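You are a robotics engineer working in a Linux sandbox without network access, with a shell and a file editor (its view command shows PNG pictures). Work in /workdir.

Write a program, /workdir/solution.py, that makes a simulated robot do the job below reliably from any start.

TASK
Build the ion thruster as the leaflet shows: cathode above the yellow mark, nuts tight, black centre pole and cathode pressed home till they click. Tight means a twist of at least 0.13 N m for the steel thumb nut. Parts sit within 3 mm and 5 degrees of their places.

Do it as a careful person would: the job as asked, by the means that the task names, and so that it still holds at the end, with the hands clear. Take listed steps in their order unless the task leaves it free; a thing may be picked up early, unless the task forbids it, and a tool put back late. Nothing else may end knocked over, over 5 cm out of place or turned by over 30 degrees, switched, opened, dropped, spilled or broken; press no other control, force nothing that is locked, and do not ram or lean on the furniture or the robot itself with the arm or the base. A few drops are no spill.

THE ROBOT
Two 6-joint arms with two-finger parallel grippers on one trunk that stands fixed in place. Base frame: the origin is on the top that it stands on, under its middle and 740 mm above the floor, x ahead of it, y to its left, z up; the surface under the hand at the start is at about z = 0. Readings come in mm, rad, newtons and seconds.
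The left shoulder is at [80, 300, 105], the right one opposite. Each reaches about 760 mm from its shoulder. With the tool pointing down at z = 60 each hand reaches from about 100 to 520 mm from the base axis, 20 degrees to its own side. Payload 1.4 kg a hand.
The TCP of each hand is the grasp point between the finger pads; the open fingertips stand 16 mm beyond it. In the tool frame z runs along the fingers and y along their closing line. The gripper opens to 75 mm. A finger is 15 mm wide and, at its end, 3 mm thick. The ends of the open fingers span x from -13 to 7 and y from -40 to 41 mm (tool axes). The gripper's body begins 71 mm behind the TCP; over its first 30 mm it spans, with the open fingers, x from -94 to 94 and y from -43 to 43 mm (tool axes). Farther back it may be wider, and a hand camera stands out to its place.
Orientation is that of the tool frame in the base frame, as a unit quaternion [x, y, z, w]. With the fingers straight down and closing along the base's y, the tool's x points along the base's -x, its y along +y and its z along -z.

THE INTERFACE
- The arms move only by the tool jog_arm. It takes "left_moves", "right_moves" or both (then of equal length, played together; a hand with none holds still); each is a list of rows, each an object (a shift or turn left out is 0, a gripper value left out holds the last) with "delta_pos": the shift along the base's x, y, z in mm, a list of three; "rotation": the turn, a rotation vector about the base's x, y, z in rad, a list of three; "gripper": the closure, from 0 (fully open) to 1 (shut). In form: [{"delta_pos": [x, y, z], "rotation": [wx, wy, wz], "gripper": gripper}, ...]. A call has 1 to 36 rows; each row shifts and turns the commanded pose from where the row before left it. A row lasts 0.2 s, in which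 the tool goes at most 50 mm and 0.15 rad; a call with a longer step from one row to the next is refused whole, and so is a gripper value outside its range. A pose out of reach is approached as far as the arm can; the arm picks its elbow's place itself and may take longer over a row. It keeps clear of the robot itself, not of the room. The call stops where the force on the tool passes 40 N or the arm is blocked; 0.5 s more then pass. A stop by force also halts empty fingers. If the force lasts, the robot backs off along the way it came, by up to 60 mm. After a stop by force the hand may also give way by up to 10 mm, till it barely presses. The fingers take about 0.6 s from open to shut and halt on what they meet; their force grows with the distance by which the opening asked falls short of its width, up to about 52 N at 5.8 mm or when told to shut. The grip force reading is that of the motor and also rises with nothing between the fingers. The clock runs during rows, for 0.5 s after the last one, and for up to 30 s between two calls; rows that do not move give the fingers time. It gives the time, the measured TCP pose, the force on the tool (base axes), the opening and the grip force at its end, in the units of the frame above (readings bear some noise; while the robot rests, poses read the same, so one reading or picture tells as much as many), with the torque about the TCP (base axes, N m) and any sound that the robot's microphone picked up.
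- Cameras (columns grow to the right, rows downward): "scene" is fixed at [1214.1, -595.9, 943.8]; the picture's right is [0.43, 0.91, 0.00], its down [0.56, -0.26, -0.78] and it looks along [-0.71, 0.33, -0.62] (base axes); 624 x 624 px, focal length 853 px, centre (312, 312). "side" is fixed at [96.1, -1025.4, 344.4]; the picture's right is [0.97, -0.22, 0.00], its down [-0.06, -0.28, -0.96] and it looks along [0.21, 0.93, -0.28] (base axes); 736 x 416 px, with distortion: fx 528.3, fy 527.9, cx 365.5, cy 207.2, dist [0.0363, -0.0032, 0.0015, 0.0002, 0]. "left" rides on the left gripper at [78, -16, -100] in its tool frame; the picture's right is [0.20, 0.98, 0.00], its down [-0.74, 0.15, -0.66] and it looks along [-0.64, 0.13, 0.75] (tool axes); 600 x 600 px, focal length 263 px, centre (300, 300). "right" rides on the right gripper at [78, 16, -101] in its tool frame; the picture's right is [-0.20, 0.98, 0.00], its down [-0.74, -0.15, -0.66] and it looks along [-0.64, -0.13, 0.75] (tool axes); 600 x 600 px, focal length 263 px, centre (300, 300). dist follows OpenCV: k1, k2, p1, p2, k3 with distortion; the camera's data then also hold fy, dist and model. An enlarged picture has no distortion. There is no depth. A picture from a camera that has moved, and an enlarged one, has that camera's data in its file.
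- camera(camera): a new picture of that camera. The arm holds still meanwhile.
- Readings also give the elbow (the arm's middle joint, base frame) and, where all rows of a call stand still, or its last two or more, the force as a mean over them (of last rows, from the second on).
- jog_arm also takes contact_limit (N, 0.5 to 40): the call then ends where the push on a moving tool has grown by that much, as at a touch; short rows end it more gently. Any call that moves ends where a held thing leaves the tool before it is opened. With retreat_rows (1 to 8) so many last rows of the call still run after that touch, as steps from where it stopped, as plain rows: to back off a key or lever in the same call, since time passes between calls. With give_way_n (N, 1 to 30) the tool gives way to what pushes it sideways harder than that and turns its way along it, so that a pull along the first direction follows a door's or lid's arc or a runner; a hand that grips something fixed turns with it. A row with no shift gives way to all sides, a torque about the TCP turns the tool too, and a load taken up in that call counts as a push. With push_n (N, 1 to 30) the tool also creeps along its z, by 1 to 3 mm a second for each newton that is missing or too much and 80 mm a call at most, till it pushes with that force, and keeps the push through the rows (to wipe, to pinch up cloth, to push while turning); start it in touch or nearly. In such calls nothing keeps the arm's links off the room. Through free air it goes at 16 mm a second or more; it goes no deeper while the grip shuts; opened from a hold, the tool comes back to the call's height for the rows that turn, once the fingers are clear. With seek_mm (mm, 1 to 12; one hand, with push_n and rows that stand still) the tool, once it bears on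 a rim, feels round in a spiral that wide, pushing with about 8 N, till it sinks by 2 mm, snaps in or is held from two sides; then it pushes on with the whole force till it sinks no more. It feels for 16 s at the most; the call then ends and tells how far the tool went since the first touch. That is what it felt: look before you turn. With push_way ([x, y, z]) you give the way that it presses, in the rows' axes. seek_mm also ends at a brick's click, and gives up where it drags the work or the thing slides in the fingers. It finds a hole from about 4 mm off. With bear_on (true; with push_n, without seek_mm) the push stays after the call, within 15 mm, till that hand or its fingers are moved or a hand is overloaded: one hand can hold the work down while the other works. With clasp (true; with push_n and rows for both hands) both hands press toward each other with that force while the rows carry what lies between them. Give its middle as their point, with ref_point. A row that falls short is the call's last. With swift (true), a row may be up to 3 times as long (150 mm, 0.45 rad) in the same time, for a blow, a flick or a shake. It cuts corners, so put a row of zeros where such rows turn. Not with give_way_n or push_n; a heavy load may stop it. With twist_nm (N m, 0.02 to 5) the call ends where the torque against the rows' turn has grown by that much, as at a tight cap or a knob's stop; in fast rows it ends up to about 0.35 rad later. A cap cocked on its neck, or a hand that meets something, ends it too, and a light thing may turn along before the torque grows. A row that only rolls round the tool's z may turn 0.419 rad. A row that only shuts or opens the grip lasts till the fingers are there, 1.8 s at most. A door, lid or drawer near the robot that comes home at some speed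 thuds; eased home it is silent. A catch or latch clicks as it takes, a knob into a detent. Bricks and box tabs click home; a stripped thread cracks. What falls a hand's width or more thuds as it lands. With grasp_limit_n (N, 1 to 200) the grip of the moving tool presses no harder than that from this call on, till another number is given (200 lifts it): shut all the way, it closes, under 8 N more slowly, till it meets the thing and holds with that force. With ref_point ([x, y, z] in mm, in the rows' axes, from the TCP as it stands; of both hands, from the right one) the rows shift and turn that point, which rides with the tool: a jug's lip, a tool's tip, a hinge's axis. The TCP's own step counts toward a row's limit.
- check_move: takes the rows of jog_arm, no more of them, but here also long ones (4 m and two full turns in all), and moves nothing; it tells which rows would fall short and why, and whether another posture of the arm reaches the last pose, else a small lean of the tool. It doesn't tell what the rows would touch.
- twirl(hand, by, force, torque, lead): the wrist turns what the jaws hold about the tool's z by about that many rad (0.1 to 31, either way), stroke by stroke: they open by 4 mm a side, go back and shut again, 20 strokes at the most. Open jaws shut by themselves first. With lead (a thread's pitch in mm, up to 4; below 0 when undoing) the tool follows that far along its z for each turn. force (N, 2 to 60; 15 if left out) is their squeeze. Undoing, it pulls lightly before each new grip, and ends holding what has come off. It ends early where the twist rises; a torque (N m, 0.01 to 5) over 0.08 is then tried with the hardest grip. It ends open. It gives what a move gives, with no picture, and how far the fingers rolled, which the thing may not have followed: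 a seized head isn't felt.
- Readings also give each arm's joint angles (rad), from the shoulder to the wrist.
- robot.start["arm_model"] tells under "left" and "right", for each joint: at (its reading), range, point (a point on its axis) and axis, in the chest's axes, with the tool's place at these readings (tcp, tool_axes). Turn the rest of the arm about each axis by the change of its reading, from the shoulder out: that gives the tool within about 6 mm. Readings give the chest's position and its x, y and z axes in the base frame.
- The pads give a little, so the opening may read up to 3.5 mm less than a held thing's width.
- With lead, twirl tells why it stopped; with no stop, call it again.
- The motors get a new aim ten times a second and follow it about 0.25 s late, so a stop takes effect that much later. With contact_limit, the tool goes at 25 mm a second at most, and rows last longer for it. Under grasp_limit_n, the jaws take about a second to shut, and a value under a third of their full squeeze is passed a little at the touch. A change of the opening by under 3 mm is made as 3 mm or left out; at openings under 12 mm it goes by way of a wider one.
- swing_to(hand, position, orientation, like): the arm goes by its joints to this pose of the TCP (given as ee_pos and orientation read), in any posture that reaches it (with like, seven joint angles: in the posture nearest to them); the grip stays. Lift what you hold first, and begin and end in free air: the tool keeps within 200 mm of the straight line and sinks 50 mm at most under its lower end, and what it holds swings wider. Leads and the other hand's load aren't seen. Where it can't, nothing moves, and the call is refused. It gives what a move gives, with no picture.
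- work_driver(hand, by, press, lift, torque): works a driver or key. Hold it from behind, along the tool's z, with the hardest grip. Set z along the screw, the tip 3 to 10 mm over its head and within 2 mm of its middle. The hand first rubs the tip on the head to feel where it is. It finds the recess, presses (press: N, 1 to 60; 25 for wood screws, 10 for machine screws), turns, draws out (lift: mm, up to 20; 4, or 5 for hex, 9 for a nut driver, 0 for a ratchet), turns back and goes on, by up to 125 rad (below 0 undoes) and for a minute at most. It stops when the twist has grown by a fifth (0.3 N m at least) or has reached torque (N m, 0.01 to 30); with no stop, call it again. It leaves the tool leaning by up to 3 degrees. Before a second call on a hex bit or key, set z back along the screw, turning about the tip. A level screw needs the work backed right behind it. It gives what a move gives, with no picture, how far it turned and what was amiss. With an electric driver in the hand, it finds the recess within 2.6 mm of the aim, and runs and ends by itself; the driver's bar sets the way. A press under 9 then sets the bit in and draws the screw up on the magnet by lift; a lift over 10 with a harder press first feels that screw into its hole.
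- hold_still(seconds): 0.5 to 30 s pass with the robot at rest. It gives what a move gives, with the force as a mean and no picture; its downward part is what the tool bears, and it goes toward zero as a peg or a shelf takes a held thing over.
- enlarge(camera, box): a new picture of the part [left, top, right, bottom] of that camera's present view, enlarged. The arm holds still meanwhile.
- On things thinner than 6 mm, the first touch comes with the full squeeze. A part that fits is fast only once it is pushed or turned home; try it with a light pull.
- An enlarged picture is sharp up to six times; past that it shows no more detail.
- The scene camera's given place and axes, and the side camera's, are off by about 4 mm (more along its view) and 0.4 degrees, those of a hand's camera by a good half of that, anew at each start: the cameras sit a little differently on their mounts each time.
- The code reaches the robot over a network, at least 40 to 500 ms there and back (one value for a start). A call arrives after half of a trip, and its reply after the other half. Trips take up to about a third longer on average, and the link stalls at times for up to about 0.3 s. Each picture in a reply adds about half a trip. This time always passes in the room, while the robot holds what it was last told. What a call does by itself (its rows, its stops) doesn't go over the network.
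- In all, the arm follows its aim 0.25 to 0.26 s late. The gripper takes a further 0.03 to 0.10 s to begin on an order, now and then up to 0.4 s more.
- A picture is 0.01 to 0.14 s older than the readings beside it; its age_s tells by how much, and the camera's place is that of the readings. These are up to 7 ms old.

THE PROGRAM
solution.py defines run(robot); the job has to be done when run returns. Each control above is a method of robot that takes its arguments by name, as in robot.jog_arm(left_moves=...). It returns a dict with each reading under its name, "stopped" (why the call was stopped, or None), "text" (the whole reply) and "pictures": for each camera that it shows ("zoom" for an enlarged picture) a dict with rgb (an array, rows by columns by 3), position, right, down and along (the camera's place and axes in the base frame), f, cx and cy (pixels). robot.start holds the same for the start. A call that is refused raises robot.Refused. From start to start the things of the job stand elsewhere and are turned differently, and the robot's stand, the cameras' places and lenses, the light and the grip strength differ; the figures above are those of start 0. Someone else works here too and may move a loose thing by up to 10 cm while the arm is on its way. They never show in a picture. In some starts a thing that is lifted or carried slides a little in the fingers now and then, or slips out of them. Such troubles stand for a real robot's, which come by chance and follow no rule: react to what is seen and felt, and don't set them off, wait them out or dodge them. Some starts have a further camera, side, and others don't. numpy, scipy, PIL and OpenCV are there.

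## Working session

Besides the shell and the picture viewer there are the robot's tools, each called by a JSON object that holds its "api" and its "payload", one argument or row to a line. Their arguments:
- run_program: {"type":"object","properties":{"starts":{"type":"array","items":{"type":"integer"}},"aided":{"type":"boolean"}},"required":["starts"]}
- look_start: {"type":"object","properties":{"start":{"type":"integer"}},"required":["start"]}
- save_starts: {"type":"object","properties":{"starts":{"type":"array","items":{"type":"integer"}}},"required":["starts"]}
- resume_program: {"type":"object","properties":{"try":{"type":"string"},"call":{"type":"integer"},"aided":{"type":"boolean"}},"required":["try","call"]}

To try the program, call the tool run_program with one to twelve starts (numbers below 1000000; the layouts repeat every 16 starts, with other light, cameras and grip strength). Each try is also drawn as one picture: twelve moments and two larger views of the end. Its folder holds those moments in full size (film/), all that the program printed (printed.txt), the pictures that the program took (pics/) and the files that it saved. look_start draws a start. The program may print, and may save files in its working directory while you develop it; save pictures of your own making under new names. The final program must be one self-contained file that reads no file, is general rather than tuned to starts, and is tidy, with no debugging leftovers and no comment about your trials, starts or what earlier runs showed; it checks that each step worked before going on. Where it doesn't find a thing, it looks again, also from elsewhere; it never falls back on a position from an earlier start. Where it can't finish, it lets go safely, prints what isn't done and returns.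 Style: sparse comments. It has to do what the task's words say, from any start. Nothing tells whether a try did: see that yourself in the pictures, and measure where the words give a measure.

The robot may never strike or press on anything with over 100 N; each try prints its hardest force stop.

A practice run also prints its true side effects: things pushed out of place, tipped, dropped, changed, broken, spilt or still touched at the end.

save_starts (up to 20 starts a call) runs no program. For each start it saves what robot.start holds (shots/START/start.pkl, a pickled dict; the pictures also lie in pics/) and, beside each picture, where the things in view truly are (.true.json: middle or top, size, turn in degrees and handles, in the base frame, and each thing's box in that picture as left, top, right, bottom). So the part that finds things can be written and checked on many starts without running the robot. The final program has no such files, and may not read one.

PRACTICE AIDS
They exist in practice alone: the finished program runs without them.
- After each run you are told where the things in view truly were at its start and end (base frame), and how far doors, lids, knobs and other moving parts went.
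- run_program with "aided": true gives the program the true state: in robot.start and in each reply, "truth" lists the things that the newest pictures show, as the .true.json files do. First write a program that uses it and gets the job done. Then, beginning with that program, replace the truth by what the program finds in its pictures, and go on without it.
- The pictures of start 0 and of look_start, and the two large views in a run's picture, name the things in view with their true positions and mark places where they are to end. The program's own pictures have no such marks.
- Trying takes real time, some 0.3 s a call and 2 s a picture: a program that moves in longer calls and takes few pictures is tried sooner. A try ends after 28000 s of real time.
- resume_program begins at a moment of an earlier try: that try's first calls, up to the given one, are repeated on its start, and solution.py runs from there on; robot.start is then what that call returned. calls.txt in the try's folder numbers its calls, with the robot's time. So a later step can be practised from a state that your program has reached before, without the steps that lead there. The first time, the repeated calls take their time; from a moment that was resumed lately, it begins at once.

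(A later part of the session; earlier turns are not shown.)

```bash
cd /workdir && cat src/e_finding.py
```

```text
# ---------------------------------------------------------------- finding things

class Part(Body):
    def __init__(self, kind, pose):
        super().__init__(kind.shape, pose)
        self.kind, self.score, self.range = kind, 0.0, np.inf

    @property
    def upright(self):
        return self.pose[2, 2] > 0.9


def tints(colour):
    """Red and blue against green, and the brightness."""
    r, g, b = np.moveaxis(colour + 4.0, -1, 0)
    return r / g, b / g, g


def yellowish(colour):
    red, blue, light = tints(colour)
    return (blue < 0.68) & (red > 0.85) & ~coppery(colour) & (light > 30)


def fixture_guesses(pic):
    """Poses of the fixture around the picture's yellow patches; the camera's tilt may be far off."""
    P, D = (a[::3] for a in joined(FIXTURE.edges[:4]))
    turns = yaw(np.arange(0, 360, 5) * DEG) @ shift(-69, 0, -12)
    points, ways = (np.einsum("kij,nj->kni", turns[:, :3], np.c_[a, np.full(len(a), w)]) for a, w in ((P, 1), (D, 0)))
    _, _, stats, centres = cv2.connectedComponentsWithStats(yellowish(pic.soft).astype(np.uint8))
    pose, guesses = pic.pose, []
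    for area, centre in zip(stats[1:, 4], centres[1:]):
        spot = pic.on_level(centre, 12)
        patch = pic.project(spot + np.array([(14.5 * i, 14.5 * j, 0) for i, j in CORNERS]))
        if norm(spot - pic.eye) > 800 or not 0.2 < area / (cv2.contourArea(patch.astype(np.float32)) + 1) < 2.5:
            continue
        for cant, nod in product(np.arange(-6, 7, 3) * DEG, np.arange(-8, 9, 2) * DEG):
            pic.pose = pic.tool @ roll(cant) @ pitch(nod) @ inv(pic.tool) @ pose
            spot = pic.on_level(centre, 12)
            score = support(pic, *pic.tangents(points + spot, ways), 4).mean(1)
            guesses.append((score.max(), pose @ inv(pic.pose) @ shift(*spot) @ turns[score.argmax()]))
        pic.pose = pose
    return [T for _, T in sorted(guesses, key=lambda g: -g[0])[:6]]


class Plan:
    """A picture as seen from straight above, true to scale at one height."""

    def __init__(self, pic, level, size=640):
        self.corner = np.r_[pic.on_level(pic.centre * [1, 0.6], level)[:2].clip(pic.eye[:2] - 200, pic.eye[:2] + 200) - size / 2, level]
        self.pic, self.level = pic, level
        uv = pic.project(self.corner + vector(*np.meshgrid(np.arange(size), np.arange(size)), 0))
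        self.shown = sample(pic.free, uv) * pic.inside(uv)
        self.colour = sample(pic.soft, uv)
        self.field = direction_field(self.colour, sample(pic.plain, uv) * self.shown, pic.grain, 2)

    def place(self, rows, cols, level):
        return self.pic.on_level(self.pic.project(self.corner + vector(cols, rows, 0)), level)

    def circles(self, radii, level, most):
        """Centres of the best matches to concentric circles."""
        scale = (self.pic.eye[2] - self.level) / (self.pic.eye[2] - level)
        n = int(max(radii) * scale) + 4
        x, y = np.meshgrid(np.arange(-n, n + 1), np.arange(-n, n + 1))
        band = sum(np.exp(-0.5 * (np.hypot(x, y) - r * scale) ** 2) / r ** 0.5 for r in radii)
        band /= band.sum()
        a = 2 * np.arctan2(y, x)
        score = -sum(cv2.filter2D(self.field[..., i], -1, band * f(a)) for i, f in enumerate((np.cos, np.sin)))
        return self.place(*peaks(score, 9, 0.1, most), level)


def brass_heading(pic, spot):
    turns = np.arange(0, 360, 4) * DEG
    block = vector(*np.meshgrid(np.arange(32, 48, 3), np.arange(-9, 10, 3)), 24).reshape(-1, 3)
    share = yellowish(pic.colours(spot + np.einsum("kij,nj->kni", yaw(turns)[:, :3, :3], block))).mean(1)
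    return np.angle(share ** 4 @ np.exp(1j * turns)) if share.max() > 0.3 else None


def looks_right(pic, part, blockers):
    """Whether the colours on the part's near side and top suit its kind."""
    kind, eye = part.kind, apply(inv(part.pose), pic.eye)

    def colours(r, heights, around=np.linspace(-1, 1, 9)):
        a, z = np.meshgrid(heading(eye) + around, heights)
        P = apply(part.pose, vector(r * np.cos(a), r * np.sin(a), z).reshape(-1, 3))
        return pic.colours(P)[pic.sees(P, blockers)]

    def grey(c):
        red, blue, _ = tints(c)
        return len(c) > 2 and np.mean((red > 0.74) & (red < 1.25) & (blue < 1.32) & (blue > 0.7)) > 0.55

    def light(c):
        return np.median(c[:, 1]) if len(c) else np.nan

    whole = np.arange(16) * np.pi / 8
    if kind is CATHODE:
        return grey(colours(8, [18, 20], np.linspace(-0.6, 0.6, 5))) and not coppery(colours(7, [28, 36, 44])).any()
    if kind is PLATE:
        return grey(colours(36, [4], whole))
    r = kind.width / 2
    side = colours(r, kind.height * np.array([0.3, 0.5, 0.7]))
    copper = len(side) > 2 and coppery(side).mean() > 0.4
    steep = angle(eye - [0, 0, kind.height], UP) < 12 * DEG
    if (kind in (LARGE_COIL, SMALL_COIL)) != copper and not steep:
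        return False
    top = colours(r - (1.5 if kind is CHANNEL else 3.2), [kind.height], whole)
    if kind is POLE:
        return light(top) < 0.62 * light(colours(r + 8, [0], whole)) and light(colours(2, [16], whole)) < 1.3 * light(top) + 8
    if kind is NUT:
        return grey(top) and light(colours(1, [16], whole)) < 0.85 * light(top)
    return kind is RING or grey(top)


def standing_guesses(pic, plans, kind, floor):
    top = TRAY_FLOOR + kind.height
    level = 46 if top > 35 else 16
    if level not in plans:
        plans[level] = Plan(pic, level)
    for spot in plans[level].circles(kind.circles, top, 3 * kind.count + 5):
        spot = pic.on_level(pic.project(spot), floor(spot) + kind.height) - kind.height * UP
        a = brass_heading(pic, spot) if kind is PLATE else 0.0
        if a is not None:
            yield shift(*spot) @ yaw(a)


CELLS = np.stack(np.meshgrid(np.arange(-11, 12), np.arange(-11, 12)), -1).reshape(-1, 2)


@cache
def stencils(kind):
    """The kind's attitudes to the line of sight, and for each how its edges run in the cells of a patch."""
    attitudes, masks, cell = [], [], kind.shape.radius / 10
    for tilt, spin in product(np.arange(0, 91 if kind.reversible or kind is PLATE else 181, 15), range(0, 360, 30 if kind is PLATE else 360)):
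        view = pitch((180 - tilt) * DEG) @ yaw(spin * DEG) @ shift(*-kind.shape.middle)
        eye = apply(inv(view), -250 * UP)
        P, D = kind.shape.outline(eye)
        shows = ~kind.shape.hides(P, eye, -0.15)
        for T in yaw(np.arange(0, 360, 10 if tilt % 180 or kind is PLATE else 360) * DEG) @ view:
            a, b = (Q[:, :2] / (1 + Q[:, 2:] / 250) / cell for Q in (apply(T, P[shows]), apply(T, (P + 0.1 * D)[shows])))
            turn = 2 * heading(b - a)
            share = (1 - np.abs(CELLS[:, None] - a)).clip(0).prod(-1)
            masks.append((share @ np.c_[np.cos(turn), np.sin(turn)]).ravel())
            attitudes.append(T)
    return np.array(attitudes), unit(np.array(masks, np.float32))


def tumbled_guesses(pic, kind, spots, most=12):
    """Poses of the kind in any attitude, with its middle near one of the spots."""
    attitudes, masks = stencils(kind)
    cell, rays = kind.shape.radius / 10, unit(spots - pic.eye)
    across = unit(pic.pose[:3, 0] - (rays + pic.pose[:3, 2]) * (rays @ pic.pose[:3, :1]) / (1 + rays @ pic.pose[:3, 2:3]))
    axes = np.stack([across, np.cross(rays, across), rays], 1)
    uv = pic.project(spots)
    steps = pic.project(spots[:, None] + cell * axes[:, :2]) - uv[:, None]
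    blurs = 2 ** np.log2(0.8 * norm(steps[:, 0], axis=1)).clip(0, 3).round()
    scores, best = np.zeros(len(spots)), np.zeros(len(spots), int)
    for blur in np.unique(blurs):
        chosen = np.nonzero(blurs == blur)[0]
        for i in np.array_split(chosen, 1 + len(chosen) // 2000):
            patches = sample(pic.field(blur), uv[i, None] + CELLS @ steps[i]).reshape(len(i), -1)
            match = patches @ masks.T / (norm(patches, axis=1, keepdims=True) + KK) ** PW
            scores[i], best[i] = match.max(1), match.argmax(1)
    for _ in range(min(most, len(spots))):
        i = scores.argmax()
        yield frame(axes[i].T, spots[i]) @ attitudes[best[i]]
        alike = attitudes[best, :3, 2] @ attitudes[best[i], :3, 2] > 0.87
        scores *= np.where(norm(spots - spots[i], axis=1) < 5 * cell, 0.93 * ~alike, 1)


KK, PW = 1.0, 0.5


class BenchMap:
    """What colour the bench top has where, summed over pictures."""
    CELL, CORNER, CELLS = 4.0, np.array([-100.0, -900.0, 4.0]), (400, 260)

    def __init__(self):
        self.spots = self.CORNER + self.CELL * vector(*np.meshgrid(*map(np.arange, self.CELLS[::-1])), 0)
        self.votes = {name: np.zeros(self.CELLS) for name in ("green", "blue", "black", "white")}

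    def add(self, pic):
        uv = pic.project(self.spots)
        weight = sample(pic.free, uv) * pic.inside(uv) * (300 / norm(self.spots - pic.eye, axis=-1)) ** 3
        red, blue, light = tints(sample(pic.soft, uv))
        green = (red < 0.8) & (blue > 0.8) & (blue < 1.24)
        if (green * weight).sum() > 100:
            usual = np.average(light, weights=green * weight)
            masks = green, (red < 0.85) & (blue > 1.24), (red > 0.8) & (light < 0.7 * usual), (red > 0.85) & (light > usual)
            for votes, mask in zip(self.votes.values(), masks):
                votes += mask * weight

    def bare(self, radius):
        """Spots with nothing but green bench top within the radius."""
        green = self.votes["green"] > 0.5 * sum(self.votes.values()) + 0.02
        room = cv2.distanceTransform(cv2.medianBlur(green.astype(np.uint8), 5), cv2.DIST_L2, 5) * self.CELL
        return self.spots[::4, ::4][room[::4, ::4] > radius]

    def rectangle(self, colour, width, depth, near, within):
        """The pose of the rectangle that is most of that colour, with green along its sides."""
        total = sum(self.votes.values()) + 0.05
        mine, green = self.votes[colour] / total, self.votes["green"] / total
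        n = int(np.hypot(width, depth) / 2 / self.CELL) + 5
        grid = self.CELL * vector(*np.meshgrid(np.arange(-n, n + 1), np.arange(-n, n + 1)), 0)
        best = (0.0, None)
        allowed = norm(self.spots - near, axis=-1) < within
        for a in np.arange(0, 90 if width == depth else 180, 2) * DEG:
            out = (np.abs(apply(yaw(-a), grid)[..., :2]) - [width / 2, depth / 2]).max(-1)
            kernel = np.clip(-out / self.CELL, -1, 1) * (out < 14) * np.where(out > -14, 1, 0.1)
            score = cv2.filter2D(mine - green, -1, kernel / np.abs(kernel).sum()) * allowed
            best = max(best, (score.max(), shift(*self.spots.reshape(-1, 3)[score.argmax(), :2], 0) @ yaw(a)), key=lambda b: b[0])
        return best
```

```bash
cd /workdir && cat src/f_world.py
```

```text
# ---------------------------------------------------------------- what is known of the room

NOISE = spread([0.15, 0.15, 0.2], 0.08)
SURE, LIKELY = 0.75, 0.6  # shares of a part's edges that the picture bears out
STANDING = spread([3, 3, 2], [0.5, 0.5, 4])
LYING = spread([3, 3, 3], [7, 7, 1])
EASEL = Shape([Hull([(x, y, z) for x in (-215, 215) for y, z in ((-102, 0), (-102, 10), (-25, 270), (100, 270), (100, 0))])], grid=40)
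MOUNTS = [Body(Shape([Cylinder(52, 0, 110), Cylinder(35, 0, 900)], grid=40), np.eye(4)),
          *(Body(Shape([Cylinder(48, 0, 160), box(-38, 38, -102, 102, 0, 8)], grid=40), shift(60, y, 0)) for y in (300, -300))]


class World:
    def __init__(self):
        self.belief, self.map = Belief(), BenchMap()
        self.built, self.loose = [], []  # built parts are in the fixture's frame
        self.trays, self.easels, self.anchored = [], [], False

    def origin(self, x=None):
        x = self.belief.x if x is None else x
        return shift(x[..., -3], x[..., -2], 0) @ yaw(x[..., -1])

    def thruster(self, *without):
        return Body(Group([Body(FIXTURE, np.eye(4)), *(p for p in self.built if p not in without)]), self.origin())

    def things(self, *without):
        return [p for p in self.loose if p not in without] + [self.thruster(*without)] * self.anchored + self.easels

    def floor(self, spot):
        return TRAY_FLOOR * any(np.abs(apply(inv(t.pose), spot)[:2]).max() < 122 for t in self.trays)

    def safe_height(self):
        return 20 + max([STUD_TOP] + [p.points[:, 2].max() for p in self.built])

    def blockers(self, arm, *without):
        load = [Body(arm.held.shape, arm.tool @ arm.hold)] if arm.held and arm.held not in without else []
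        return self.things(*without) + load

    def measure(self, pic, body, pose_of, free, blockers, least):
        """Fits the body in the picture and learns from a good fit how the arm is off."""
        arm = pic.arm

        def seen(x):
            return inv(arm.tool_at(pic.q, x) @ arm.mount) @ pose_of(x)

        found = fit(arm.posed(pic), body, 2 * (self.belief.doubt(seen) + free) + spread(1, 0.4), blockers)
        if found.score >= least:
            relative = inv(pic.pose) @ found.pose
            self.belief.update(seen, relative, found.info, free + NOISE)
            found.pose = arm.posed(pic).pose @ relative
        return found

    def sight_thruster(self, pic):
        others = [b for b in self.blockers(pic.arm) if not isinstance(b.shape, Group)]
        return self.measure(pic, self.thruster(), self.origin, 0, others, 0.5).score >= 0.5

    def find_thruster(self, pic):
        """Looks for the thruster with an arm, or a thruster, that may be far from where it is believed."""
        arm, shape = pic.arm, self.thruster().shape
        fits = [fit(arm.posed(pic), Body(shape, T), spread(5, 2.5)) for T in fixture_guesses(pic)]
        for nod, twist in product((-5, 0, 5), (-4, 0, 4)) if self.anchored else ():
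            T = pic.tool @ pitch(nod * DEG) @ yaw(twist * DEG) @ inv(pic.tool) @ self.origin()
            fits.append(fit(pic, Body(shape, T), spread(10, 2.5), tries=2))
        best = max(fits, key=lambda f: f.score * (f.count > 200), default=None)
        if not best or best.score < 0.6 or best.count <= 200:
            return False
        if not self.anchored or norm((best.pose - self.origin())[:2, 3]) > 70:
            self.belief.fade(np.arange(-3, 0), 0, np.array([100, 100, 0.5]))
            self.belief.x[-3:] = *best.pose[:2, 3], heading(best.pose[:, 0])
        self.belief.update(lambda x: inv(arm.tool_at(pic.q, x) @ arm.mount) @ self.origin(x), inv(pic.pose) @ best.pose, best.info,
                           spread(2, 0.5))
        self.anchored = True
        return self.sight_thruster(pic)

    def check_hold(self, arm, pic, doubt):
        """Measures how the held part sits in the fingers, between which it may slide and swing."""
        cov = carried(spread([doubt, 0.4, doubt], [0.6, doubt, 0.3 * doubt]), shift(0, 0, -PAD) @ arm.hold)
        found = fit(pic, Body(arm.held.shape, arm.posed(pic).tool @ arm.hold), cov, self.things())
        if found.score >= 0.5:
            arm.hold = inv(pic.tool) @ found.pose
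        return found.score >= 0.5

    def lacking(self, arm, kind):
        return kind.count - sum(p.kind is kind for p in self.loose + self.built + [arm.held] if p)

    def twinned(self, part):
        return any(p is not part and p.kind is part.kind and norm(p.middle - part.middle) < 12 for p in self.loose)

    def clashes(self, part):
        P = part.points
        return self.twinned(part) or any(b.clearance(P, 0) < -3.5 for b in self.things(part) + MOUNTS)

    def match(self, pic, part, cov, tries=1):
        """The part's fit; it scores nothing where too little of the part shows or its colours are wrong."""
        blockers = self.blockers(pic.arm, part)
        found = fit(pic, part, cov, blockers, tries)
        there = Part(part.kind, found.pose)
        if found.score < 0.3 or found.count < 0.45 * len(visible_edges(pic, there, (), False)[0]) or not looks_right(pic, there, blockers):
            found.score = 0.0
        return found

    def rested(self, part):
        """The nearest pose in which the part rests on the bench or a tray, and how freely it may differ from that."""
        if part.upright:
            return shift(*part.pose[:2, 3], self.floor(part.middle)) @ yaw(heading(part.pose[:, 0])), spread([30, 30, 0.5], [0.4, 0.4, 30])
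        low = min(apply(part.pose, part.shape.corners), key=lambda p: p[2])
        return shift(0, 0, self.floor(low) - low[2]) @ part.pose, carried(spread([30, 30, 0.7], 30), frame(part.pose[:3, :3]))

    def inspect(self, arm, part, doubt=4.0):
        """Measures a loose part in an enlarged picture; tells whether it is there."""
        pic = arm.zoom(part.points, 3 * doubt + 5)
        found = self.match(pic, part, spread(doubt, [1, 1, 4] if part.upright else [5, 5, 1]), 3)
        if found.score < SURE:
            found = max(found, self.match(pic, part, spread(doubt, 8), 3), key=lambda f: f.score)
        if found.score < LIKELY:
            return False
        part.pose, part.range, part.score = found.pose, norm(part.middle - pic.eye), found.score
        rest, free = self.rested(part)
        relative, off = inv(pic.pose) @ part.pose, offset(inv(rest) @ part.pose)
        if self.trays and part.range < 300 and norm(off[:3]) < 5 and norm(off[3:]) < 4 * DEG:
            self.belief.update(lambda x: inv(arm.tool_at(pic.q, x) @ arm.mount) @ rest, relative, found.info, free + NOISE)
            off = offset(inv(rest) @ arm.posed(pic).pose @ relative)
            part.pose = rest @ nudge(np.linalg.solve(found.info + inv(free), found.info @ off))
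        return True

    def recheck(self, pic):
        """Forgets the parts that should show in the picture and don't."""
        for part in list(self.loose):
            far = norm(part.middle - pic.eye)
            P, _ = visible_edges(pic, part, (), False)
            if far > min(330, 1.5 * part.range + 100) or pic.sees(apply(part.pose, P), self.blockers(pic.arm, part)).mean() < 0.8:
                continue
            found = self.match(pic, part, STANDING if part.upright else LYING)
            if found.score > SURE:
                part.pose, part.range = found.pose, far
            if not (found.score > SURE or self.inspect(pic.arm, part)) or self.twinned(part):
                self.loose.remove(part)
            pic.arm.posed(pic)

    def scan(self, pic):
        """Brings what is known of the loose parts up to date with the picture."""
        arm, plans = pic.arm, {}
        self.map.add(arm.posed(pic))
        self.recheck(pic)
        for kind in KINDS:
            if sum(p.kind is kind for p in self.built) == kind.count or kind is CATHODE and self.lacking(arm, kind) <= 0:
                continue
            guesses = lying_guesses(pic, plans, self.floor) if kind is CATHODE else standing_guesses(pic, plans, kind, self.floor)
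            fresh = []
            for part in (Part(kind, T) for T in guesses):
                part.range = norm(part.middle - pic.eye)
                if part.range < 480 and not self.clashes(part):
                    found = self.match(pic, part, STANDING if part.upright else LYING)
                    part.pose, part.score = found.pose, found.score
                    fresh += [part] * int(found.score > (0.55 if part.upright else 0.4))
            for part in sorted(fresh, key=lambda p: -p.score)[:kind.count + 1]:
                if not self.clashes(part) and (part.score > SURE or self.lacking(arm, kind) > 0 and self.inspect(arm, part)):
                    self.loose.append(part)
            while self.lacking(arm, kind) < 0:
                self.loose.remove(max((p for p in self.loose if p.kind is kind), key=lambda p: p.range))
            arm.posed(pic)

    def find_furniture(self):
        middle = self.origin()[:3, 3]
        trays = [self.map.rectangle(colour, 250, 250, middle, 600) for colour in ("blue", "black")]
        self.trays = [Body(TRAY, T) for score, T in trays if score > 0.4]
        score, T = self.map.rectangle("white", 420, 193, middle, 430)
        self.easels = [Body(EASEL, T @ yaw(np.pi * (apply(inv(T), middle)[1] > 0)))] if score > 0.1 else []


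def calibrate(arm):
    """Finds from the fingers where the hand camera really sits."""
    info, pull = inv(spread(3, 0.2)), np.zeros(6)
    for gap in (45, OPENING):
        arm.open(gap)
        edges = finger_outline(arm.gap, arm.mount[:3, 3])
        pic = arm.zoom(apply(arm.tool, edges.outline(None)[0]), 4)
        pic.pose, pic.hand = arm.given_mount, []
        found = fit(pic, Body(edges, np.eye(4)), spread(2, 0.2))
        if found.score > LIKELY:
            info, pull = info + found.info, pull + found.info @ offset(found.pose)
    arm.mount = inv(nudge(np.linalg.solve(info, pull))) @ arm.given_mount
```

```bash
cd /workdir && cat src/g_planning.py
```

```text
# ---------------------------------------------------------------- planning

SPIN = 10 * DEG
SPINS = yaw(np.arange(36) * SPIN)
LEANS = np.arange(-120, 121, 8) * DEG  # about the closing line; above 0 the camera's side goes down
TUCKED = np.array([-0.25, 1.5, 1.35, 0.0, 0.0])
LINK_RADIUS, RISE, SLACK = 48.0, 30.0, 0.1


@cache
def hand_shape(gap):
    return Group([*gripper(np.eye(4), gap), Body(CAMERA, np.eye(4))])


def lowest(tools, points):
    return (tools[..., 2, :3] @ points.T).min(-1) + tools[..., 2, 3]


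def between(stops, step=0.08):
    legs = [np.linspace(a, b, 2 + int(np.abs(b - a).max() / step))[1:] for a, b in zip(stops, stops[1:])]
    return np.vstack([stops[0], *legs])


def lifted(arm, q, height, load=None):
    """The postures, raised about the shoulder till the hand and its load are above the height."""
    q, points = np.array(q), hand_shape(OPENING).corners
    if load is not None:
        points = np.vstack([points, apply(load.pose, load.shape.corners)])
    for _ in range(4):
        tools = arm.tool_at(q)
        lever = norm(tools[..., :2, 3] - arm.base[:2, 3], axis=-1).clip(150)
        q[..., 1] -= (height - lowest(tools, points)).clip(0) / lever
    return q


def clearance(arm, postures, gap, obstacles):
    """How near the hand and the links come to the bench and the obstacles."""
    tools, least = arm.tool_at(postures), np.inf
    joints = linkage(postures)
    motor = joints[3] + 60 * (yaw(postures[:, 0]) @ pitch(postures[:, 1:4].sum(1) - np.pi))[:, :3, 0]
    links = np.vstack([*np.linspace(joints[1], joints[2], 6), joints[3], motor])
    links = apply(arm.base, links)
    P = np.vstack([apply(T, hand_shape(gap).points) for T in tools])
    lo, hi = P.min(0) - 10, P.max(0) + 10
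    for b in obstacles:
        if np.all((b.middle + b.shape.radius > lo) & (b.middle - b.shape.radius < hi)):
            least = min(least, b.clearance(P, 10))
        if b.shape.hi[2] > 200:
            least = min(least, b.clearance(links, 60) - LINK_RADIUS)
    return min(least, P[:, 2].min(), links[:, 2].min() - LINK_RADIUS)


class Option:
    def __init__(self, cost, **details):
        self.cost = cost
        self.__dict__.update(details)


def cheapest(bounds, exact, limit=np.inf):
    """The best of the options exact(i), of which none costs less than bounds[i]."""
    best = None
    for i in np.argsort(bounds):
        if bounds[i] >= limit - SLACK:
            break
        option = exact(i, limit)
        if option and option.cost < limit:
            best, limit = option, option.cost
    return best


class Site:
    """A pose at which a part is taken or put, by a straight way that is rise long. fussy weighs the tool's slant."""

    def __init__(self, world, kind, pose, rise=RISE, spares=(7.0, 3.5), without=(), fussy=0.0):
        self.kind, self.rise, self.spares, self.fussy, self.height = kind, rise, spares, fussy, world.safe_height()
        self.poses = pose[None] if kind is PLATE else pose @ SPINS
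        self.obstacles = world.things(*without) + world.trays + MOUNTS

    def bounds(self, arm, grips):
        """What the slant and the strain on the joints cost, for each grip and each spin of the part."""
        tools = self.poses @ grips[:, None]
        low, high = arm.joints(tools), arm.joints(shift(0, 0, self.rise) @ tools)
        room, slant = np.minimum(arm.margin(low), arm.margin(high)), angle(tools[..., :3, 2], -UP)
        cost = (1 - room / 0.16).clip(0) ** 2 + 0.15 * np.abs(low[..., 4]) + 0.06 * low[..., 5] ** 2
        cost += 0.15 * slant + self.fussy * (0.5 * slant + 2 * slant ** 2)
        return np.where((room > 0.03) & (lowest(tools, hand_shape(self.kind.width).corners) > 0.5), cost, np.inf)

    def stance(self, arm, grip, bounds, limit=np.inf):
        def exact(i, limit):
            tool = self.poses[i] @ grip
            way = arm.joints(shift(0, 0, np.linspace(0, self.rise, 2 + int(self.rise / 12))) @ tool)
            arc = between([way[-1], lifted(arm, way[-1], self.height)], 0.07)
            options = []
            for extra, spare in zip((0, 0.5), self.spares):
                gap = self.kind.width + 2 * spare
                room = clearance(arm, way[:1], gap, self.obstacles)
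                if room > 0.5 and bounds[i] + extra + crowding(room) < limit:
                    room = min(room, clearance(arm, np.vstack([way[1:], arc[1:]]), gap, self.obstacles))
                    if room > 0.5:
                        options.append(Option(bounds[i] + extra + crowding(room), pose=self.poses[i], tool=tool, above=way[-1], gap=gap))
                        limit = min(limit, options[-1].cost)
            return min(options, key=lambda o: o.cost, default=None)

        return cheapest(bounds, exact, limit)


def crowding(room):
    return max(0.0, 1 - room / 6) ** 2 * 2


@cache
def grips_of(kind):
    """The poses that the tool may have in the frame of a part that it holds."""
    sides = shift(BORE_X, 0, 0) @ yaw(np.array([90, -90]) * DEG) if kind is PLATE else np.eye(4)[None]
    grips = sides[:, None] @ shift(0, 0, kind.grip) @ pitch(-LEANS) @ DOWN @ shift(0, 0, -PAD)
    return grips.reshape(-1, 4, 4)


def pokes_at(kind):
    """The same for a push on its top with the lower edge of the shut fingertips."""
    edge = 0.6 + 5 * np.sign(LEANS)
    return shift(0, 0, kind.height) @ pitch(-LEANS) @ DOWN @ shift(-edge, 0, -TIP)


def serve(arms, grips, sites, limit=np.inf):
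    """The arm and grip that serve all the sites best, with a stance for each."""
    tables = [[site.bounds(arm, grips) for site in sites] for arm in arms]
    least = np.array([[t.min(1) for t in table] for table in tables])

    def exact(i, limit):
        (a, k), cost, stances = divmod(i, len(grips)), 0.0, []
        for n, site in enumerate(sites):
            stances.append(site.stance(arms[a], grips[k], tables[a][n][k], limit - cost - least[a, n + 1:, k].sum()))
            if not stances[-1]:
                return None
            cost += stances[-1].cost
        return Option(cost, arm=arms[a], grip=grips[k], stance=stances[0])

    return cheapest(least.sum(1).ravel(), exact, limit)


def route(world, arm, goal, load):
    """Postures from where the arm is to straight above the goal, over everything that stands on the bench."""
    tucks = [np.r_[q[0], TUCKED] for q in (arm.q, goal)]
    for stops in ([arm.q, goal], [arm.q, *tucks, goal]):
        level = lifted(arm, between(stops), world.safe_height(), load)
        if clearance(arm, level[1:], OPENING, world.easels + MOUNTS) > min(8, clearance(arm, level[[0, -1]], OPENING, world.easels + MOUNTS) - 1):
            break
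    return np.vstack([between([arm.q, level[0]])[1:], level[1:]])


def overhead(arm, azimuth, radius, height=150.0, lean=0.0):
    return arm.joints(arm.base @ yaw(azimuth) @ shift(radius, 0, height) @ pitch(-lean) @ DOWN)


def viewpoints(world, arm, spot, nearest=20):
    """Different postures from which the hand camera sees the spot, the nearest first."""
    local, used = apply(inv(arm.base), spot), []
    for back, aside, lean in product(range(nearest, 460, 60), (0, 0.35, -0.35), np.array([0, 10, 20, 30]) * DEG):
        q = overhead(arm, heading(local) + aside, max(150, norm(local[:2]) - back - 150 * np.tan(lean)), world.safe_height() + 30, lean)
        if (arm.margin(q) > 0.08 and all(np.abs(q - u).max() > 0.3 for u in used) and arm.view(spot[None], q).all()
                and clearance(arm, q[None], OPENING, world.easels + MOUNTS) > 9):
            used.append(q)
            yield q
```

```bash
cd /workdir && cat src/h_building.py
```

```text
# ---------------------------------------------------------------- handling

PARKED = (-55, 220)  # degrees toward the other arm, and radius
ROUND = ((30, 280), (0, 300), (25, 150), (60, 220), (-20, 200), PARKED)
OVER, RELAY = STUD_TOP + 9, 0.7


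class Seat:
    """Where a part belongs, on the fixture or on the part of the kind on.

    Above that, the part's foot enters at mouth, is let go at drop and stays at proud till it is pressed or turned home.
    """

    def __init__(self, kind, place, mouth, drop=0.0, proud=0.0, on=None):
        self.kind, self.local, self.on = kind, shift(*place), on
        self.mouth, self.drop, self.proud = mouth, drop, proud
        self.part, self.clicked = None, False

    def pose(self, world):
        return world.origin() @ next((p.pose for p in world.built if p.kind is self.on), np.eye(4)) @ self.local

    def site(self, world):
        pose = shift(0, 0, self.drop) @ self.pose(world)
        return Site(world, self.kind, pose, max(OVER - pose[2, 3], self.mouth - self.drop + 9), (4.0,),
                    fussy=0.15 if self.kind is CATHODE else 1.0)


class Handler:
    """Finds, takes and sets down loose parts."""

    def __init__(self, robot):
        self.world = World()
        self.arms = [Arm(robot, side, self.world.belief) for side in ("right", "left")]
        self.last_seen = {}

    def travel(self, arm, q):
        for other in self.arms:
            if other is not arm and abs(other.q[0] + other.outward * PARKED[0] * DEG) > 0.3:
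                self.park(other)
        self.cross(arm, q)

    def cross(self, arm, q):
        load = arm.held and Body(arm.held.shape, arm.hold)
        if not arm.follow(route(self.world, arm, q, load)):
            raise Trouble("the arm was stopped on its way")

    def lookout(self, arm, azimuth, radius):
        postures = overhead(arm, -arm.outward * azimuth * DEG, radius, 165, np.arange(0, 30, 3) * DEG)
        return postures[np.argmax(arm.margin(postures) > 0.08)]

    def park(self, arm):
        self.cross(arm, self.lookout(arm, *PARKED))

    def sight(self, arm):
        """Measures how the arm is off against the thruster, if that is in view."""
        P = self.world.thruster().points
        view = arm.view(P)
        return view.mean() > 0.5 and self.world.sight_thruster(arm.zoom(P[view], 10))

    def take_bearings(self, arm):
        """Finds the thruster with this arm's camera and learns from three sights of it how the arm is off."""
        world, sights = self.world, 0
        middle = world.thruster().middle
        for q in viewpoints(world, arm, middle, 140) if world.anchored else [self.lookout(arm, *place) for place in ROUND]:
            self.travel(arm, q)
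            if sights:
                sights += self.sight(arm)
            elif world.anchored:
                sights += world.find_thruster(arm.zoom(middle[None], 100 + 0.15 * norm(middle - arm.tool[:3, 3])))
            else:
                sights += world.find_thruster(arm.picture())
            if sights == 3:
                break
        return sights > 0

    def survey(self):
        for arm in self.arms:
            self.park(arm)
            calibrate(arm)
        for arm in [arm for arm in self.arms if not self.take_bearings(arm)]:
            self.take_bearings(arm)
        if not self.world.anchored:
            raise Trouble("the fixture was not found")
        for arm in self.arms[::-1]:
            for place in sorted(ROUND, reverse=True):
                self.travel(arm, self.lookout(arm, *place))
                self.sight(arm)
                self.world.scan(arm.picture())
        self.world.find_furniture()

    def locate(self, kind):
        """The loose parts of that kind; if none is known, the bench is searched outward from where one was last."""
        world = self.world
        near = self.last_seen.get(kind, world.origin()[:3, 3]) * [1, 1, 0]
        spots = [np.array([x, y, 0.0]) for x in range(140, 640, 160) for y in range(-720, 640, 160)]
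        for spot in [near] + sorted(spots, key=lambda s: norm(s - near)) + [None]:
            parts = [p for p in world.loose if p.kind is kind]
            if parts or spot is None:
                break
            arm = min(self.arms, key=lambda a: norm(a.base[:3, 3] - spot))
            q = next(viewpoints(world, arm, spot), None) if norm(arm.base[:3, 3] - spot) < 640 else None
            if q is not None:
                self.travel(arm, q)
                arm.open(OPENING)
                world.scan(arm.picture())
        if not parts:
            raise Trouble(f"no {kind.name} was found")
        return parts

    def site(self, part):
        rest = self.world.rested(part)[0]
        return Site(self.world, part.kind, rest if part.pose[2, 3] < rest[2, 3] + 4 else part.pose, without=[part])

    def rests(self, part):
        """Poses on the bare bench in which a part may be set down to be gripped anew."""
        world = self.world
        spots = [s for s in world.map.bare(75 if part.kind is PLATE else 50) if 140 < s[0] < 380 and abs(s[1]) < 450]
        spots = [s for s in spots if all(b.clearance(s[None], 80) > (75 if part.kind is PLATE else 55) for b in world.things(part) + MOUNTS)]
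        taker = min(self.arms, key=lambda a: norm(a.base[:3, 3] - part.middle))
        giver = min(self.arms, key=lambda a: norm(a.base[:3, 3] - world.origin()[:3, 3]))
        spots.sort(key=lambda s: sum((norm(a.base[:3, 3] - s) - 300) ** 2 for a in (taker, giver)))
        chosen = []
        for s in spots:
            chosen += [s] * all(norm(s - c) > 50 for c in chosen)
        lying = shift(0, 0, 7.4) @ pitch(92 * DEG) @ shift(0, 0, -CATHODE.grip)
        turns = yaw(np.arange(0, 360, 45 if part.kind in (PLATE, CATHODE) else 360) * DEG)
        return [shift(s[0], s[1], 0) @ T @ (lying if part.kind is CATHODE else np.eye(4)) for s in chosen[:4] for T in turns]

    def plan(self, part, goal):
        """The best way to take the part to the goal, or to a rest from where it gets there more safely."""
        start, grips = self.site(part), grips_of(part.kind)
        best, target = serve(self.arms, grips, [start, goal]), goal
        limit = best.cost if best else np.inf
        for pose in self.rests(part) if limit > 1.3 else ():
            rest = Site(self.world, part.kind, pose, without=[part])
            second = serve(self.arms, grips, [rest, goal], limit - RELAY)
            first = second and serve(self.arms, grips, [start, rest], limit - RELAY - second.cost)
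            if first:
                best, target, limit = first, rest, first.cost + second.cost + RELAY
        return best and Option(limit, arm=best.arm, above=best.stance.above, part=part, goal=target)

    def descend(self, arm, stance):
        """Brings the open hand to above the stance."""
        if np.abs(lifted(arm, stance.above, self.world.safe_height()) - arm.q).max() > 0.08:
            self.travel(arm, stance.above)
        arm.open(stance.gap)
        if not arm.follow(between([arm.q, stance.above])[1:]):
            raise Trouble("the arm was stopped on its way down")

    def grasp(self, arm, part, grip, stance):
        world = self.world
        part.pose = stance.pose
        self.descend(arm, stance)
        if not world.inspect(arm, part, 2.5):
            raise Trouble(f"the {part.kind.name} is not where it was")
        arm.move(shift(0, 0, RISE - 5) @ part.pose @ grip, shift(0, 0, 7) @ part.pose @ grip, contact_limit=12)
        if not world.inspect(arm, part, 1.5):
            raise Trouble(f"the {part.kind.name} is not between the fingers")
        arm.move(part.pose @ grip, contact_limit=12)
        arm.shut()
        if not -4.5 < arm.gap - part.kind.width < 1.5:
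            raise Trouble(f"the {part.kind.name} was not gripped")
        world.loose.remove(part)
        hold = inv(arm.tool) @ part.pose
        arm.held, arm.hold = part, shift(0, -(hold @ grip)[1, 3], 0) @ hold
        arm.move(shift(0, 0, RISE) @ arm.tool)

    def stance(self, arm, site):
        grip = inv(arm.hold)
        bounds = site.bounds(arm, grip[None])[0] + 0.2 * np.abs(arm.joints(site.poses @ grip)[:, 5] - arm.q[5]).clip(0, 1)
        stance = site.stance(arm, grip, bounds)
        if not stance:
            raise Trouble(f"the {site.kind.name} can't be put there as it is held")
        return stance

    def bring(self, arm, site_of):
        """Carries the held part to above a site and measures how it sits in the fingers."""
        stance = self.stance(arm, site_of())
        for _ in range(2):
            self.travel(arm, stance.above)
            self.sight(arm)
            self.world.check_hold(arm, arm.zoom(apply(arm.tool @ arm.hold, arm.held.shape.points), 14), 3.0)
            stance, first = self.stance(arm, site_of()), stance
            if np.abs(stance.above - first.above).max() < 0.15:
                break
        return stance

    def let_go(self, arm, gap, rise=RISE):
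        arm.open(gap)
        arm.move(shift(0, 0, rise) @ arm.tool)

    def set_down(self, arm, site):
        part, stance = arm.held, self.bring(arm, lambda: site)
        arm.follow(between([arm.q, stance.above])[1:])
        arm.move(shift(0, 0, 8) @ stance.tool, contact_limit=12)
        arm.move(shift(0, 0, -3) @ stance.tool, step=2, within=5, contact_limit=6)
        part.pose = stance.pose
        self.world.loose.append(part)
        self.let_go(arm, stance.gap)

    def put_aside(self, arm):
        grip = inv(arm.hold)[None]
        sites = [Site(self.world, arm.held.kind, pose) for pose in self.rests(arm.held)]
        site = next((s for s in sites if serve([arm], grip, [s])), None)
        if not site:
            raise Trouble(f"there is no place to put the {arm.held.kind.name} down")
        self.set_down(arm, site)

    def fetch(self, seat):
        """Returns the arm that now holds a part for the seat."""
        world = self.world
        for _ in range(8):
            goal = seat.site(world)
            parts = sorted(self.locate(seat.kind), key=lambda p: norm(p.middle - world.origin()[:3, 3]))
            plan = next(filter(None, (self.plan(part, goal) for part in parts)), None)
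            if not plan:
                raise Trouble(f"the {seat.kind.name} can't be reached")
            arm, part = plan.arm, plan.part
            self.last_seen[part.kind] = part.middle
            self.travel(arm, plan.above)
            world.scan(arm.picture())
            if part not in world.loose:
                continue
            way = serve([arm], grips_of(part.kind), [self.site(part), plan.goal])
            if way:
                self.grasp(arm, part, way.grip, way.stance)
                if plan.goal is goal:
                    return arm
                self.set_down(arm, plan.goal)
        raise Trouble(f"the {seat.kind.name} could not be taken")


# ---------------------------------------------------------------- assembly

SEATS = [Seat(SMALL_COIL, (0, 0, DECK), 44),
         Seat(CHANNEL, (0, 0, DECK), 40),
         Seat(RING, (0, 0, 4), 44, 36.5, on=CHANNEL),
         Seat(POLE, (0, 0, POST_TOP), 8, 1.5, 1.5),
         *(Seat(LARGE_COIL, (*p, DECK), 44) for p in POSTS),
         Seat(PLATE, (0, 0, POST_TOP), 18),
         *(Seat(NUT, (*p, PLATE_TOP), 14, 5, 4) for p in POSTS),
         Seat(CATHODE, (BORE_X, 0, 8), 16, 2, 1.5, on=PLATE)]
TIGHT, TWIST = 0.13, 0.2


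class Fitting:
    """Puts the part that an arm holds into its seat."""

    def __init__(self, world, arm, seat, stance):
        self.world, self.arm, self.seat, self.part = world, arm, seat, arm.held
        self.spin = frame((inv(seat.pose(world)) @ stance.pose)[:3, :3])

    def tool(self, height):
        return self.seat.pose(self.world) @ shift(0, 0, height) @ self.spin @ inv(self.arm.hold)

    @property
    def miss(self):
        return offset(inv(self.seat.pose(self.world) @ self.spin) @ self.arm.tool @ self.arm.hold)

    def look(self):
        arm = self.arm
        P = apply(arm.tool @ arm.hold, self.part.shape.points)
        pic = arm.zoom(np.vstack([P, P - 10 * UP]), 25)
        return self.world.sight_thruster(pic) & self.world.check_hold(arm, pic, 1.0)

    def line_up(self):
        """The joints stick in small moves, so each correction is made on a way down."""
        for patience in range(5):
            self.arm.move(self.tool(self.seat.mouth + 9), self.tool(self.seat.mouth + 2.5), contact_limit=12)
            if self.look() and norm(self.miss[:2]) < 0.7 + 0.1 * patience and norm(self.miss[3:]) < 1.2 * DEG:
                return

    def insert(self):
        arm, seat = self.arm, self.seat
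        for _ in range(3):
            self.line_up()
            arm.move(self.tool(seat.mouth - 4), step=2, within=5, contact_limit=8)
            if self.miss[2] < seat.mouth - 2.5:
                arm.move(self.tool(seat.drop - 0.5), step=5, within=5, contact_limit=8)
                return
        raise Trouble(f"the {seat.kind.name} does not go in")


def longest_run(good):
    """The indices of the longest stretch of a ring of flags that are all set."""
    ring = np.roll(np.arange(len(good)), -np.argmin(good))
    return max((run[1:] for run in np.split(ring, np.nonzero(~good[ring])[0][1:])), key=len)


class Wrench:
    """The arm and grip that turn a nut farthest in one stroke."""
    GAP, HEIGHT = NUT.width + 8, 2.0

    def __init__(self, world, arms, seat):
        self.world, self.seat = world, seat
        site = Site(world, NUT, seat.pose(world) @ shift(0, 0, self.HEIGHT), 25, (4.0,), [seat.part])
        choices = [(arm, grip, abs(lean)) for arm in arms for grip, lean in zip(grips_of(NUT), LEANS) if abs(lean) < 50 * DEG]
        postures = [arm.joints(site.poses @ grip) for arm, grip, _ in choices]
        reached = [choice[0].margin(q) > 0.07 for choice, q in zip(choices, postures)]

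        def cost(i, good):
            return 24 / max(len(longest_run(good)) - 1, 0.01) + choices[i][2]

        def exact(i, limit):
            arm, grip, _ = choices[i]
            good = np.array([ok and clearance(arm, q[None], self.GAP, site.obstacles) > 1.5 for ok, q in zip(reached[i], postures[i])])
            run = longest_run(good)
            entry = site.stance(arm, grip, np.where(np.isin(np.arange(len(good)), run), site.bounds(arm, grip[None])[0], np.inf))
            return entry and Option(cost(i, good), arm=arm, grip=grip, run=run, entry=entry)

        best = cheapest(np.array([cost(i, good) for i, good in enumerate(reached)]), exact, 10)
        if not best:
            raise Trouble("a nut can't be turned")
        self.arm, self.grip, self.entry = best.arm, best.grip, best.entry
        self.end = best.run[0] * SPIN
        self.start = self.end + (len(best.run) - 1) * SPIN

    def turn_of(self, tool):
        middle = (self.start + self.end) / 2
        return middle + heading((inv(self.seat.pose(self.world) @ yaw(middle)) @ tool @ inv(self.grip))[:, 0])

    def swing(self, to, sink=0.0, **options):
        """Turns the hand about the stud; tells how far it went."""
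        start = self.turn_of(self.arm.tool)
        share = np.linspace(0, 1, 2 + int(abs(to - start) / 0.28))[1:]
        turns = shift(0, 0, self.HEIGHT - sink * share) @ yaw(start + (to - start) * share)
        self.arm.move(*(self.seat.pose(self.world) @ turns @ self.grip), **options)
        return start - self.turn_of(self.arm.tool)

    def stroke(self, length=np.inf, swift=True):
        """Turns the nut on; tells how far, and whether the twist rose."""
        arm = self.arm
        end = max(self.end, self.start - length)
        self.swing(self.start, swift=True)
        arm.shut()
        if abs(arm.gap - NUT.width + 1) > 3:
            raise Trouble("the nut is not between the fingers")
        turned = self.swing(end, 1.2, within=np.inf, twist_nm=TWIST, swift=swift)
        hard = "torque grew" in (arm.reply["stopped"] or "") or arm.twist > TIGHT + 0.05
        arm.open(self.GAP)
        return turned, hard


class Builder(Handler):
    def examine(self, arm, seat):
        """How high above its seat a part shows there; None if it doesn't."""
        world, part = self.world, seat.part
        pic = arm.zoom(Body(seat.kind.shape, seat.pose(world)).points, 30)
        world.sight_thruster(pic)
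        body = Body(seat.kind.shape, world.origin() @ part.pose)
        found = fit(pic, body, spread([0.5, 0.5, 1.5], 0.5), world.blockers(arm, part))
        if found.score < 0.5:
            return None
        off = offset(inv(seat.pose(world)) @ found.pose)
        if seat.kind in (CHANNEL, PLATE):
            part.pose = seat.local @ shift(*off[:2], 0) @ yaw(off[5])
        return off[2]

    def mount(self, seat):
        world = self.world
        arm = self.fetch(seat)
        part = arm.held
        try:
            stance = self.bring(arm, lambda: seat.site(world))
            arm.follow(between([arm.q, stance.above])[1:])
            arm.heard.clear()
            Fitting(world, arm, seat, stance).insert()
            self.let_go(arm, stance.gap)
        except Lost:
            if norm((part.pose - seat.pose(world))[:2, 3]) > 8:
                raise
            self.let_go(arm, seat.kind.width + 8)
        part.pose = inv(world.origin()) @ seat.pose(world) @ shift(0, 0, seat.proud)
        seat.part, seat.clicked = part, "snap" in arm.heard
        world.built.append(part)
        height = self.examine(arm, seat)
        if height is None or height > seat.proud + 2.5:
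            world.built.remove(part)
            self.last_seen[part.kind] = seat.pose(world)[:3, 3]
            raise Trouble(f"the {part.kind.name} is not in its place")

    def press(self, seat):
        world, kind = self.world, seat.kind
        site = Site(world, kind, seat.pose(world) @ shift(0, 0, seat.proud), 22, (-kind.width / 2,), [seat.part], 1.0)
        way = serve(self.arms, pokes_at(kind), [site])
        if not way:
            raise Trouble(f"the {kind.name} can't be reached from above")
        arm, poke = way.arm, inv(site.poses[0]) @ way.stance.tool
        self.descend(arm, way.stance)
        for height in (12, 3):
            self.sight(arm)
            arm.move(seat.pose(world) @ shift(0, 0, seat.proud + height) @ poke, contact_limit=10)
        arm.heard.clear()
        for force in (14, 23, 30):
            arm.jog([{}] * 8, push_n=force, push_way=[0, 0, -1])
            seat.clicked |= "snap" in arm.heard
            if seat.clicked:
                break
        arm.move(shift(0, 0, 22) @ way.stance.tool)
        if not seat.clicked:
            raise Trouble(f"the {kind.name} did not click")
        seat.part.pose = inv(world.origin()) @ seat.pose(world)

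    def tighten(self, seat):
        wrench = Wrench(self.world, self.arms, seat)
        arm, entry = wrench.arm, wrench.entry
        self.descend(arm, entry)
        self.sight(arm)
        arm.move(shift(0, 0, 10) @ entry.tool, entry.tool, contact_limit=10)
        total, tight = 0.0, False
        try:
            while not tight and total < 8 * 2 * np.pi:
                turned, hard = wrench.stroke()
                total += max(turned, 1.0)
                tight = hard and wrench.stroke(0.8, False)[1]
        finally:
            arm.open(wrench.GAP)
            wrench.swing(wrench.turn_of(entry.tool), swift=True)
            arm.move(shift(0, 0, 25) @ entry.tool)
        seat.part.pose = seat.local
        height = self.examine(arm, seat)
        if not tight or height is None or height > 1.8:
            raise Trouble("a nut is not tight")

    def recover(self):
        """Frees the hands after a step that went wrong."""
        for arm in self.arms:
            arm.rise(self.world.safe_height())
            if arm.held:
                self.put_aside(arm)

    def persist(self, step, *args):
        for left in reversed(range(6)):
            try:
                return step(*args)
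            except Trouble as trouble:
                if isinstance(trouble, Lost):
                    self.last_seen[trouble.part.kind] = trouble.part.middle
                if not left or "was found" in str(trouble):
                    raise
                self.recover()

    def steps(self):
        for seat in SEATS:
            yield self.mount, seat
            if seat.kind in (POLE, CATHODE):
                yield self.press, seat
            if seat.kind is NUT:
                yield self.tighten, seat
```

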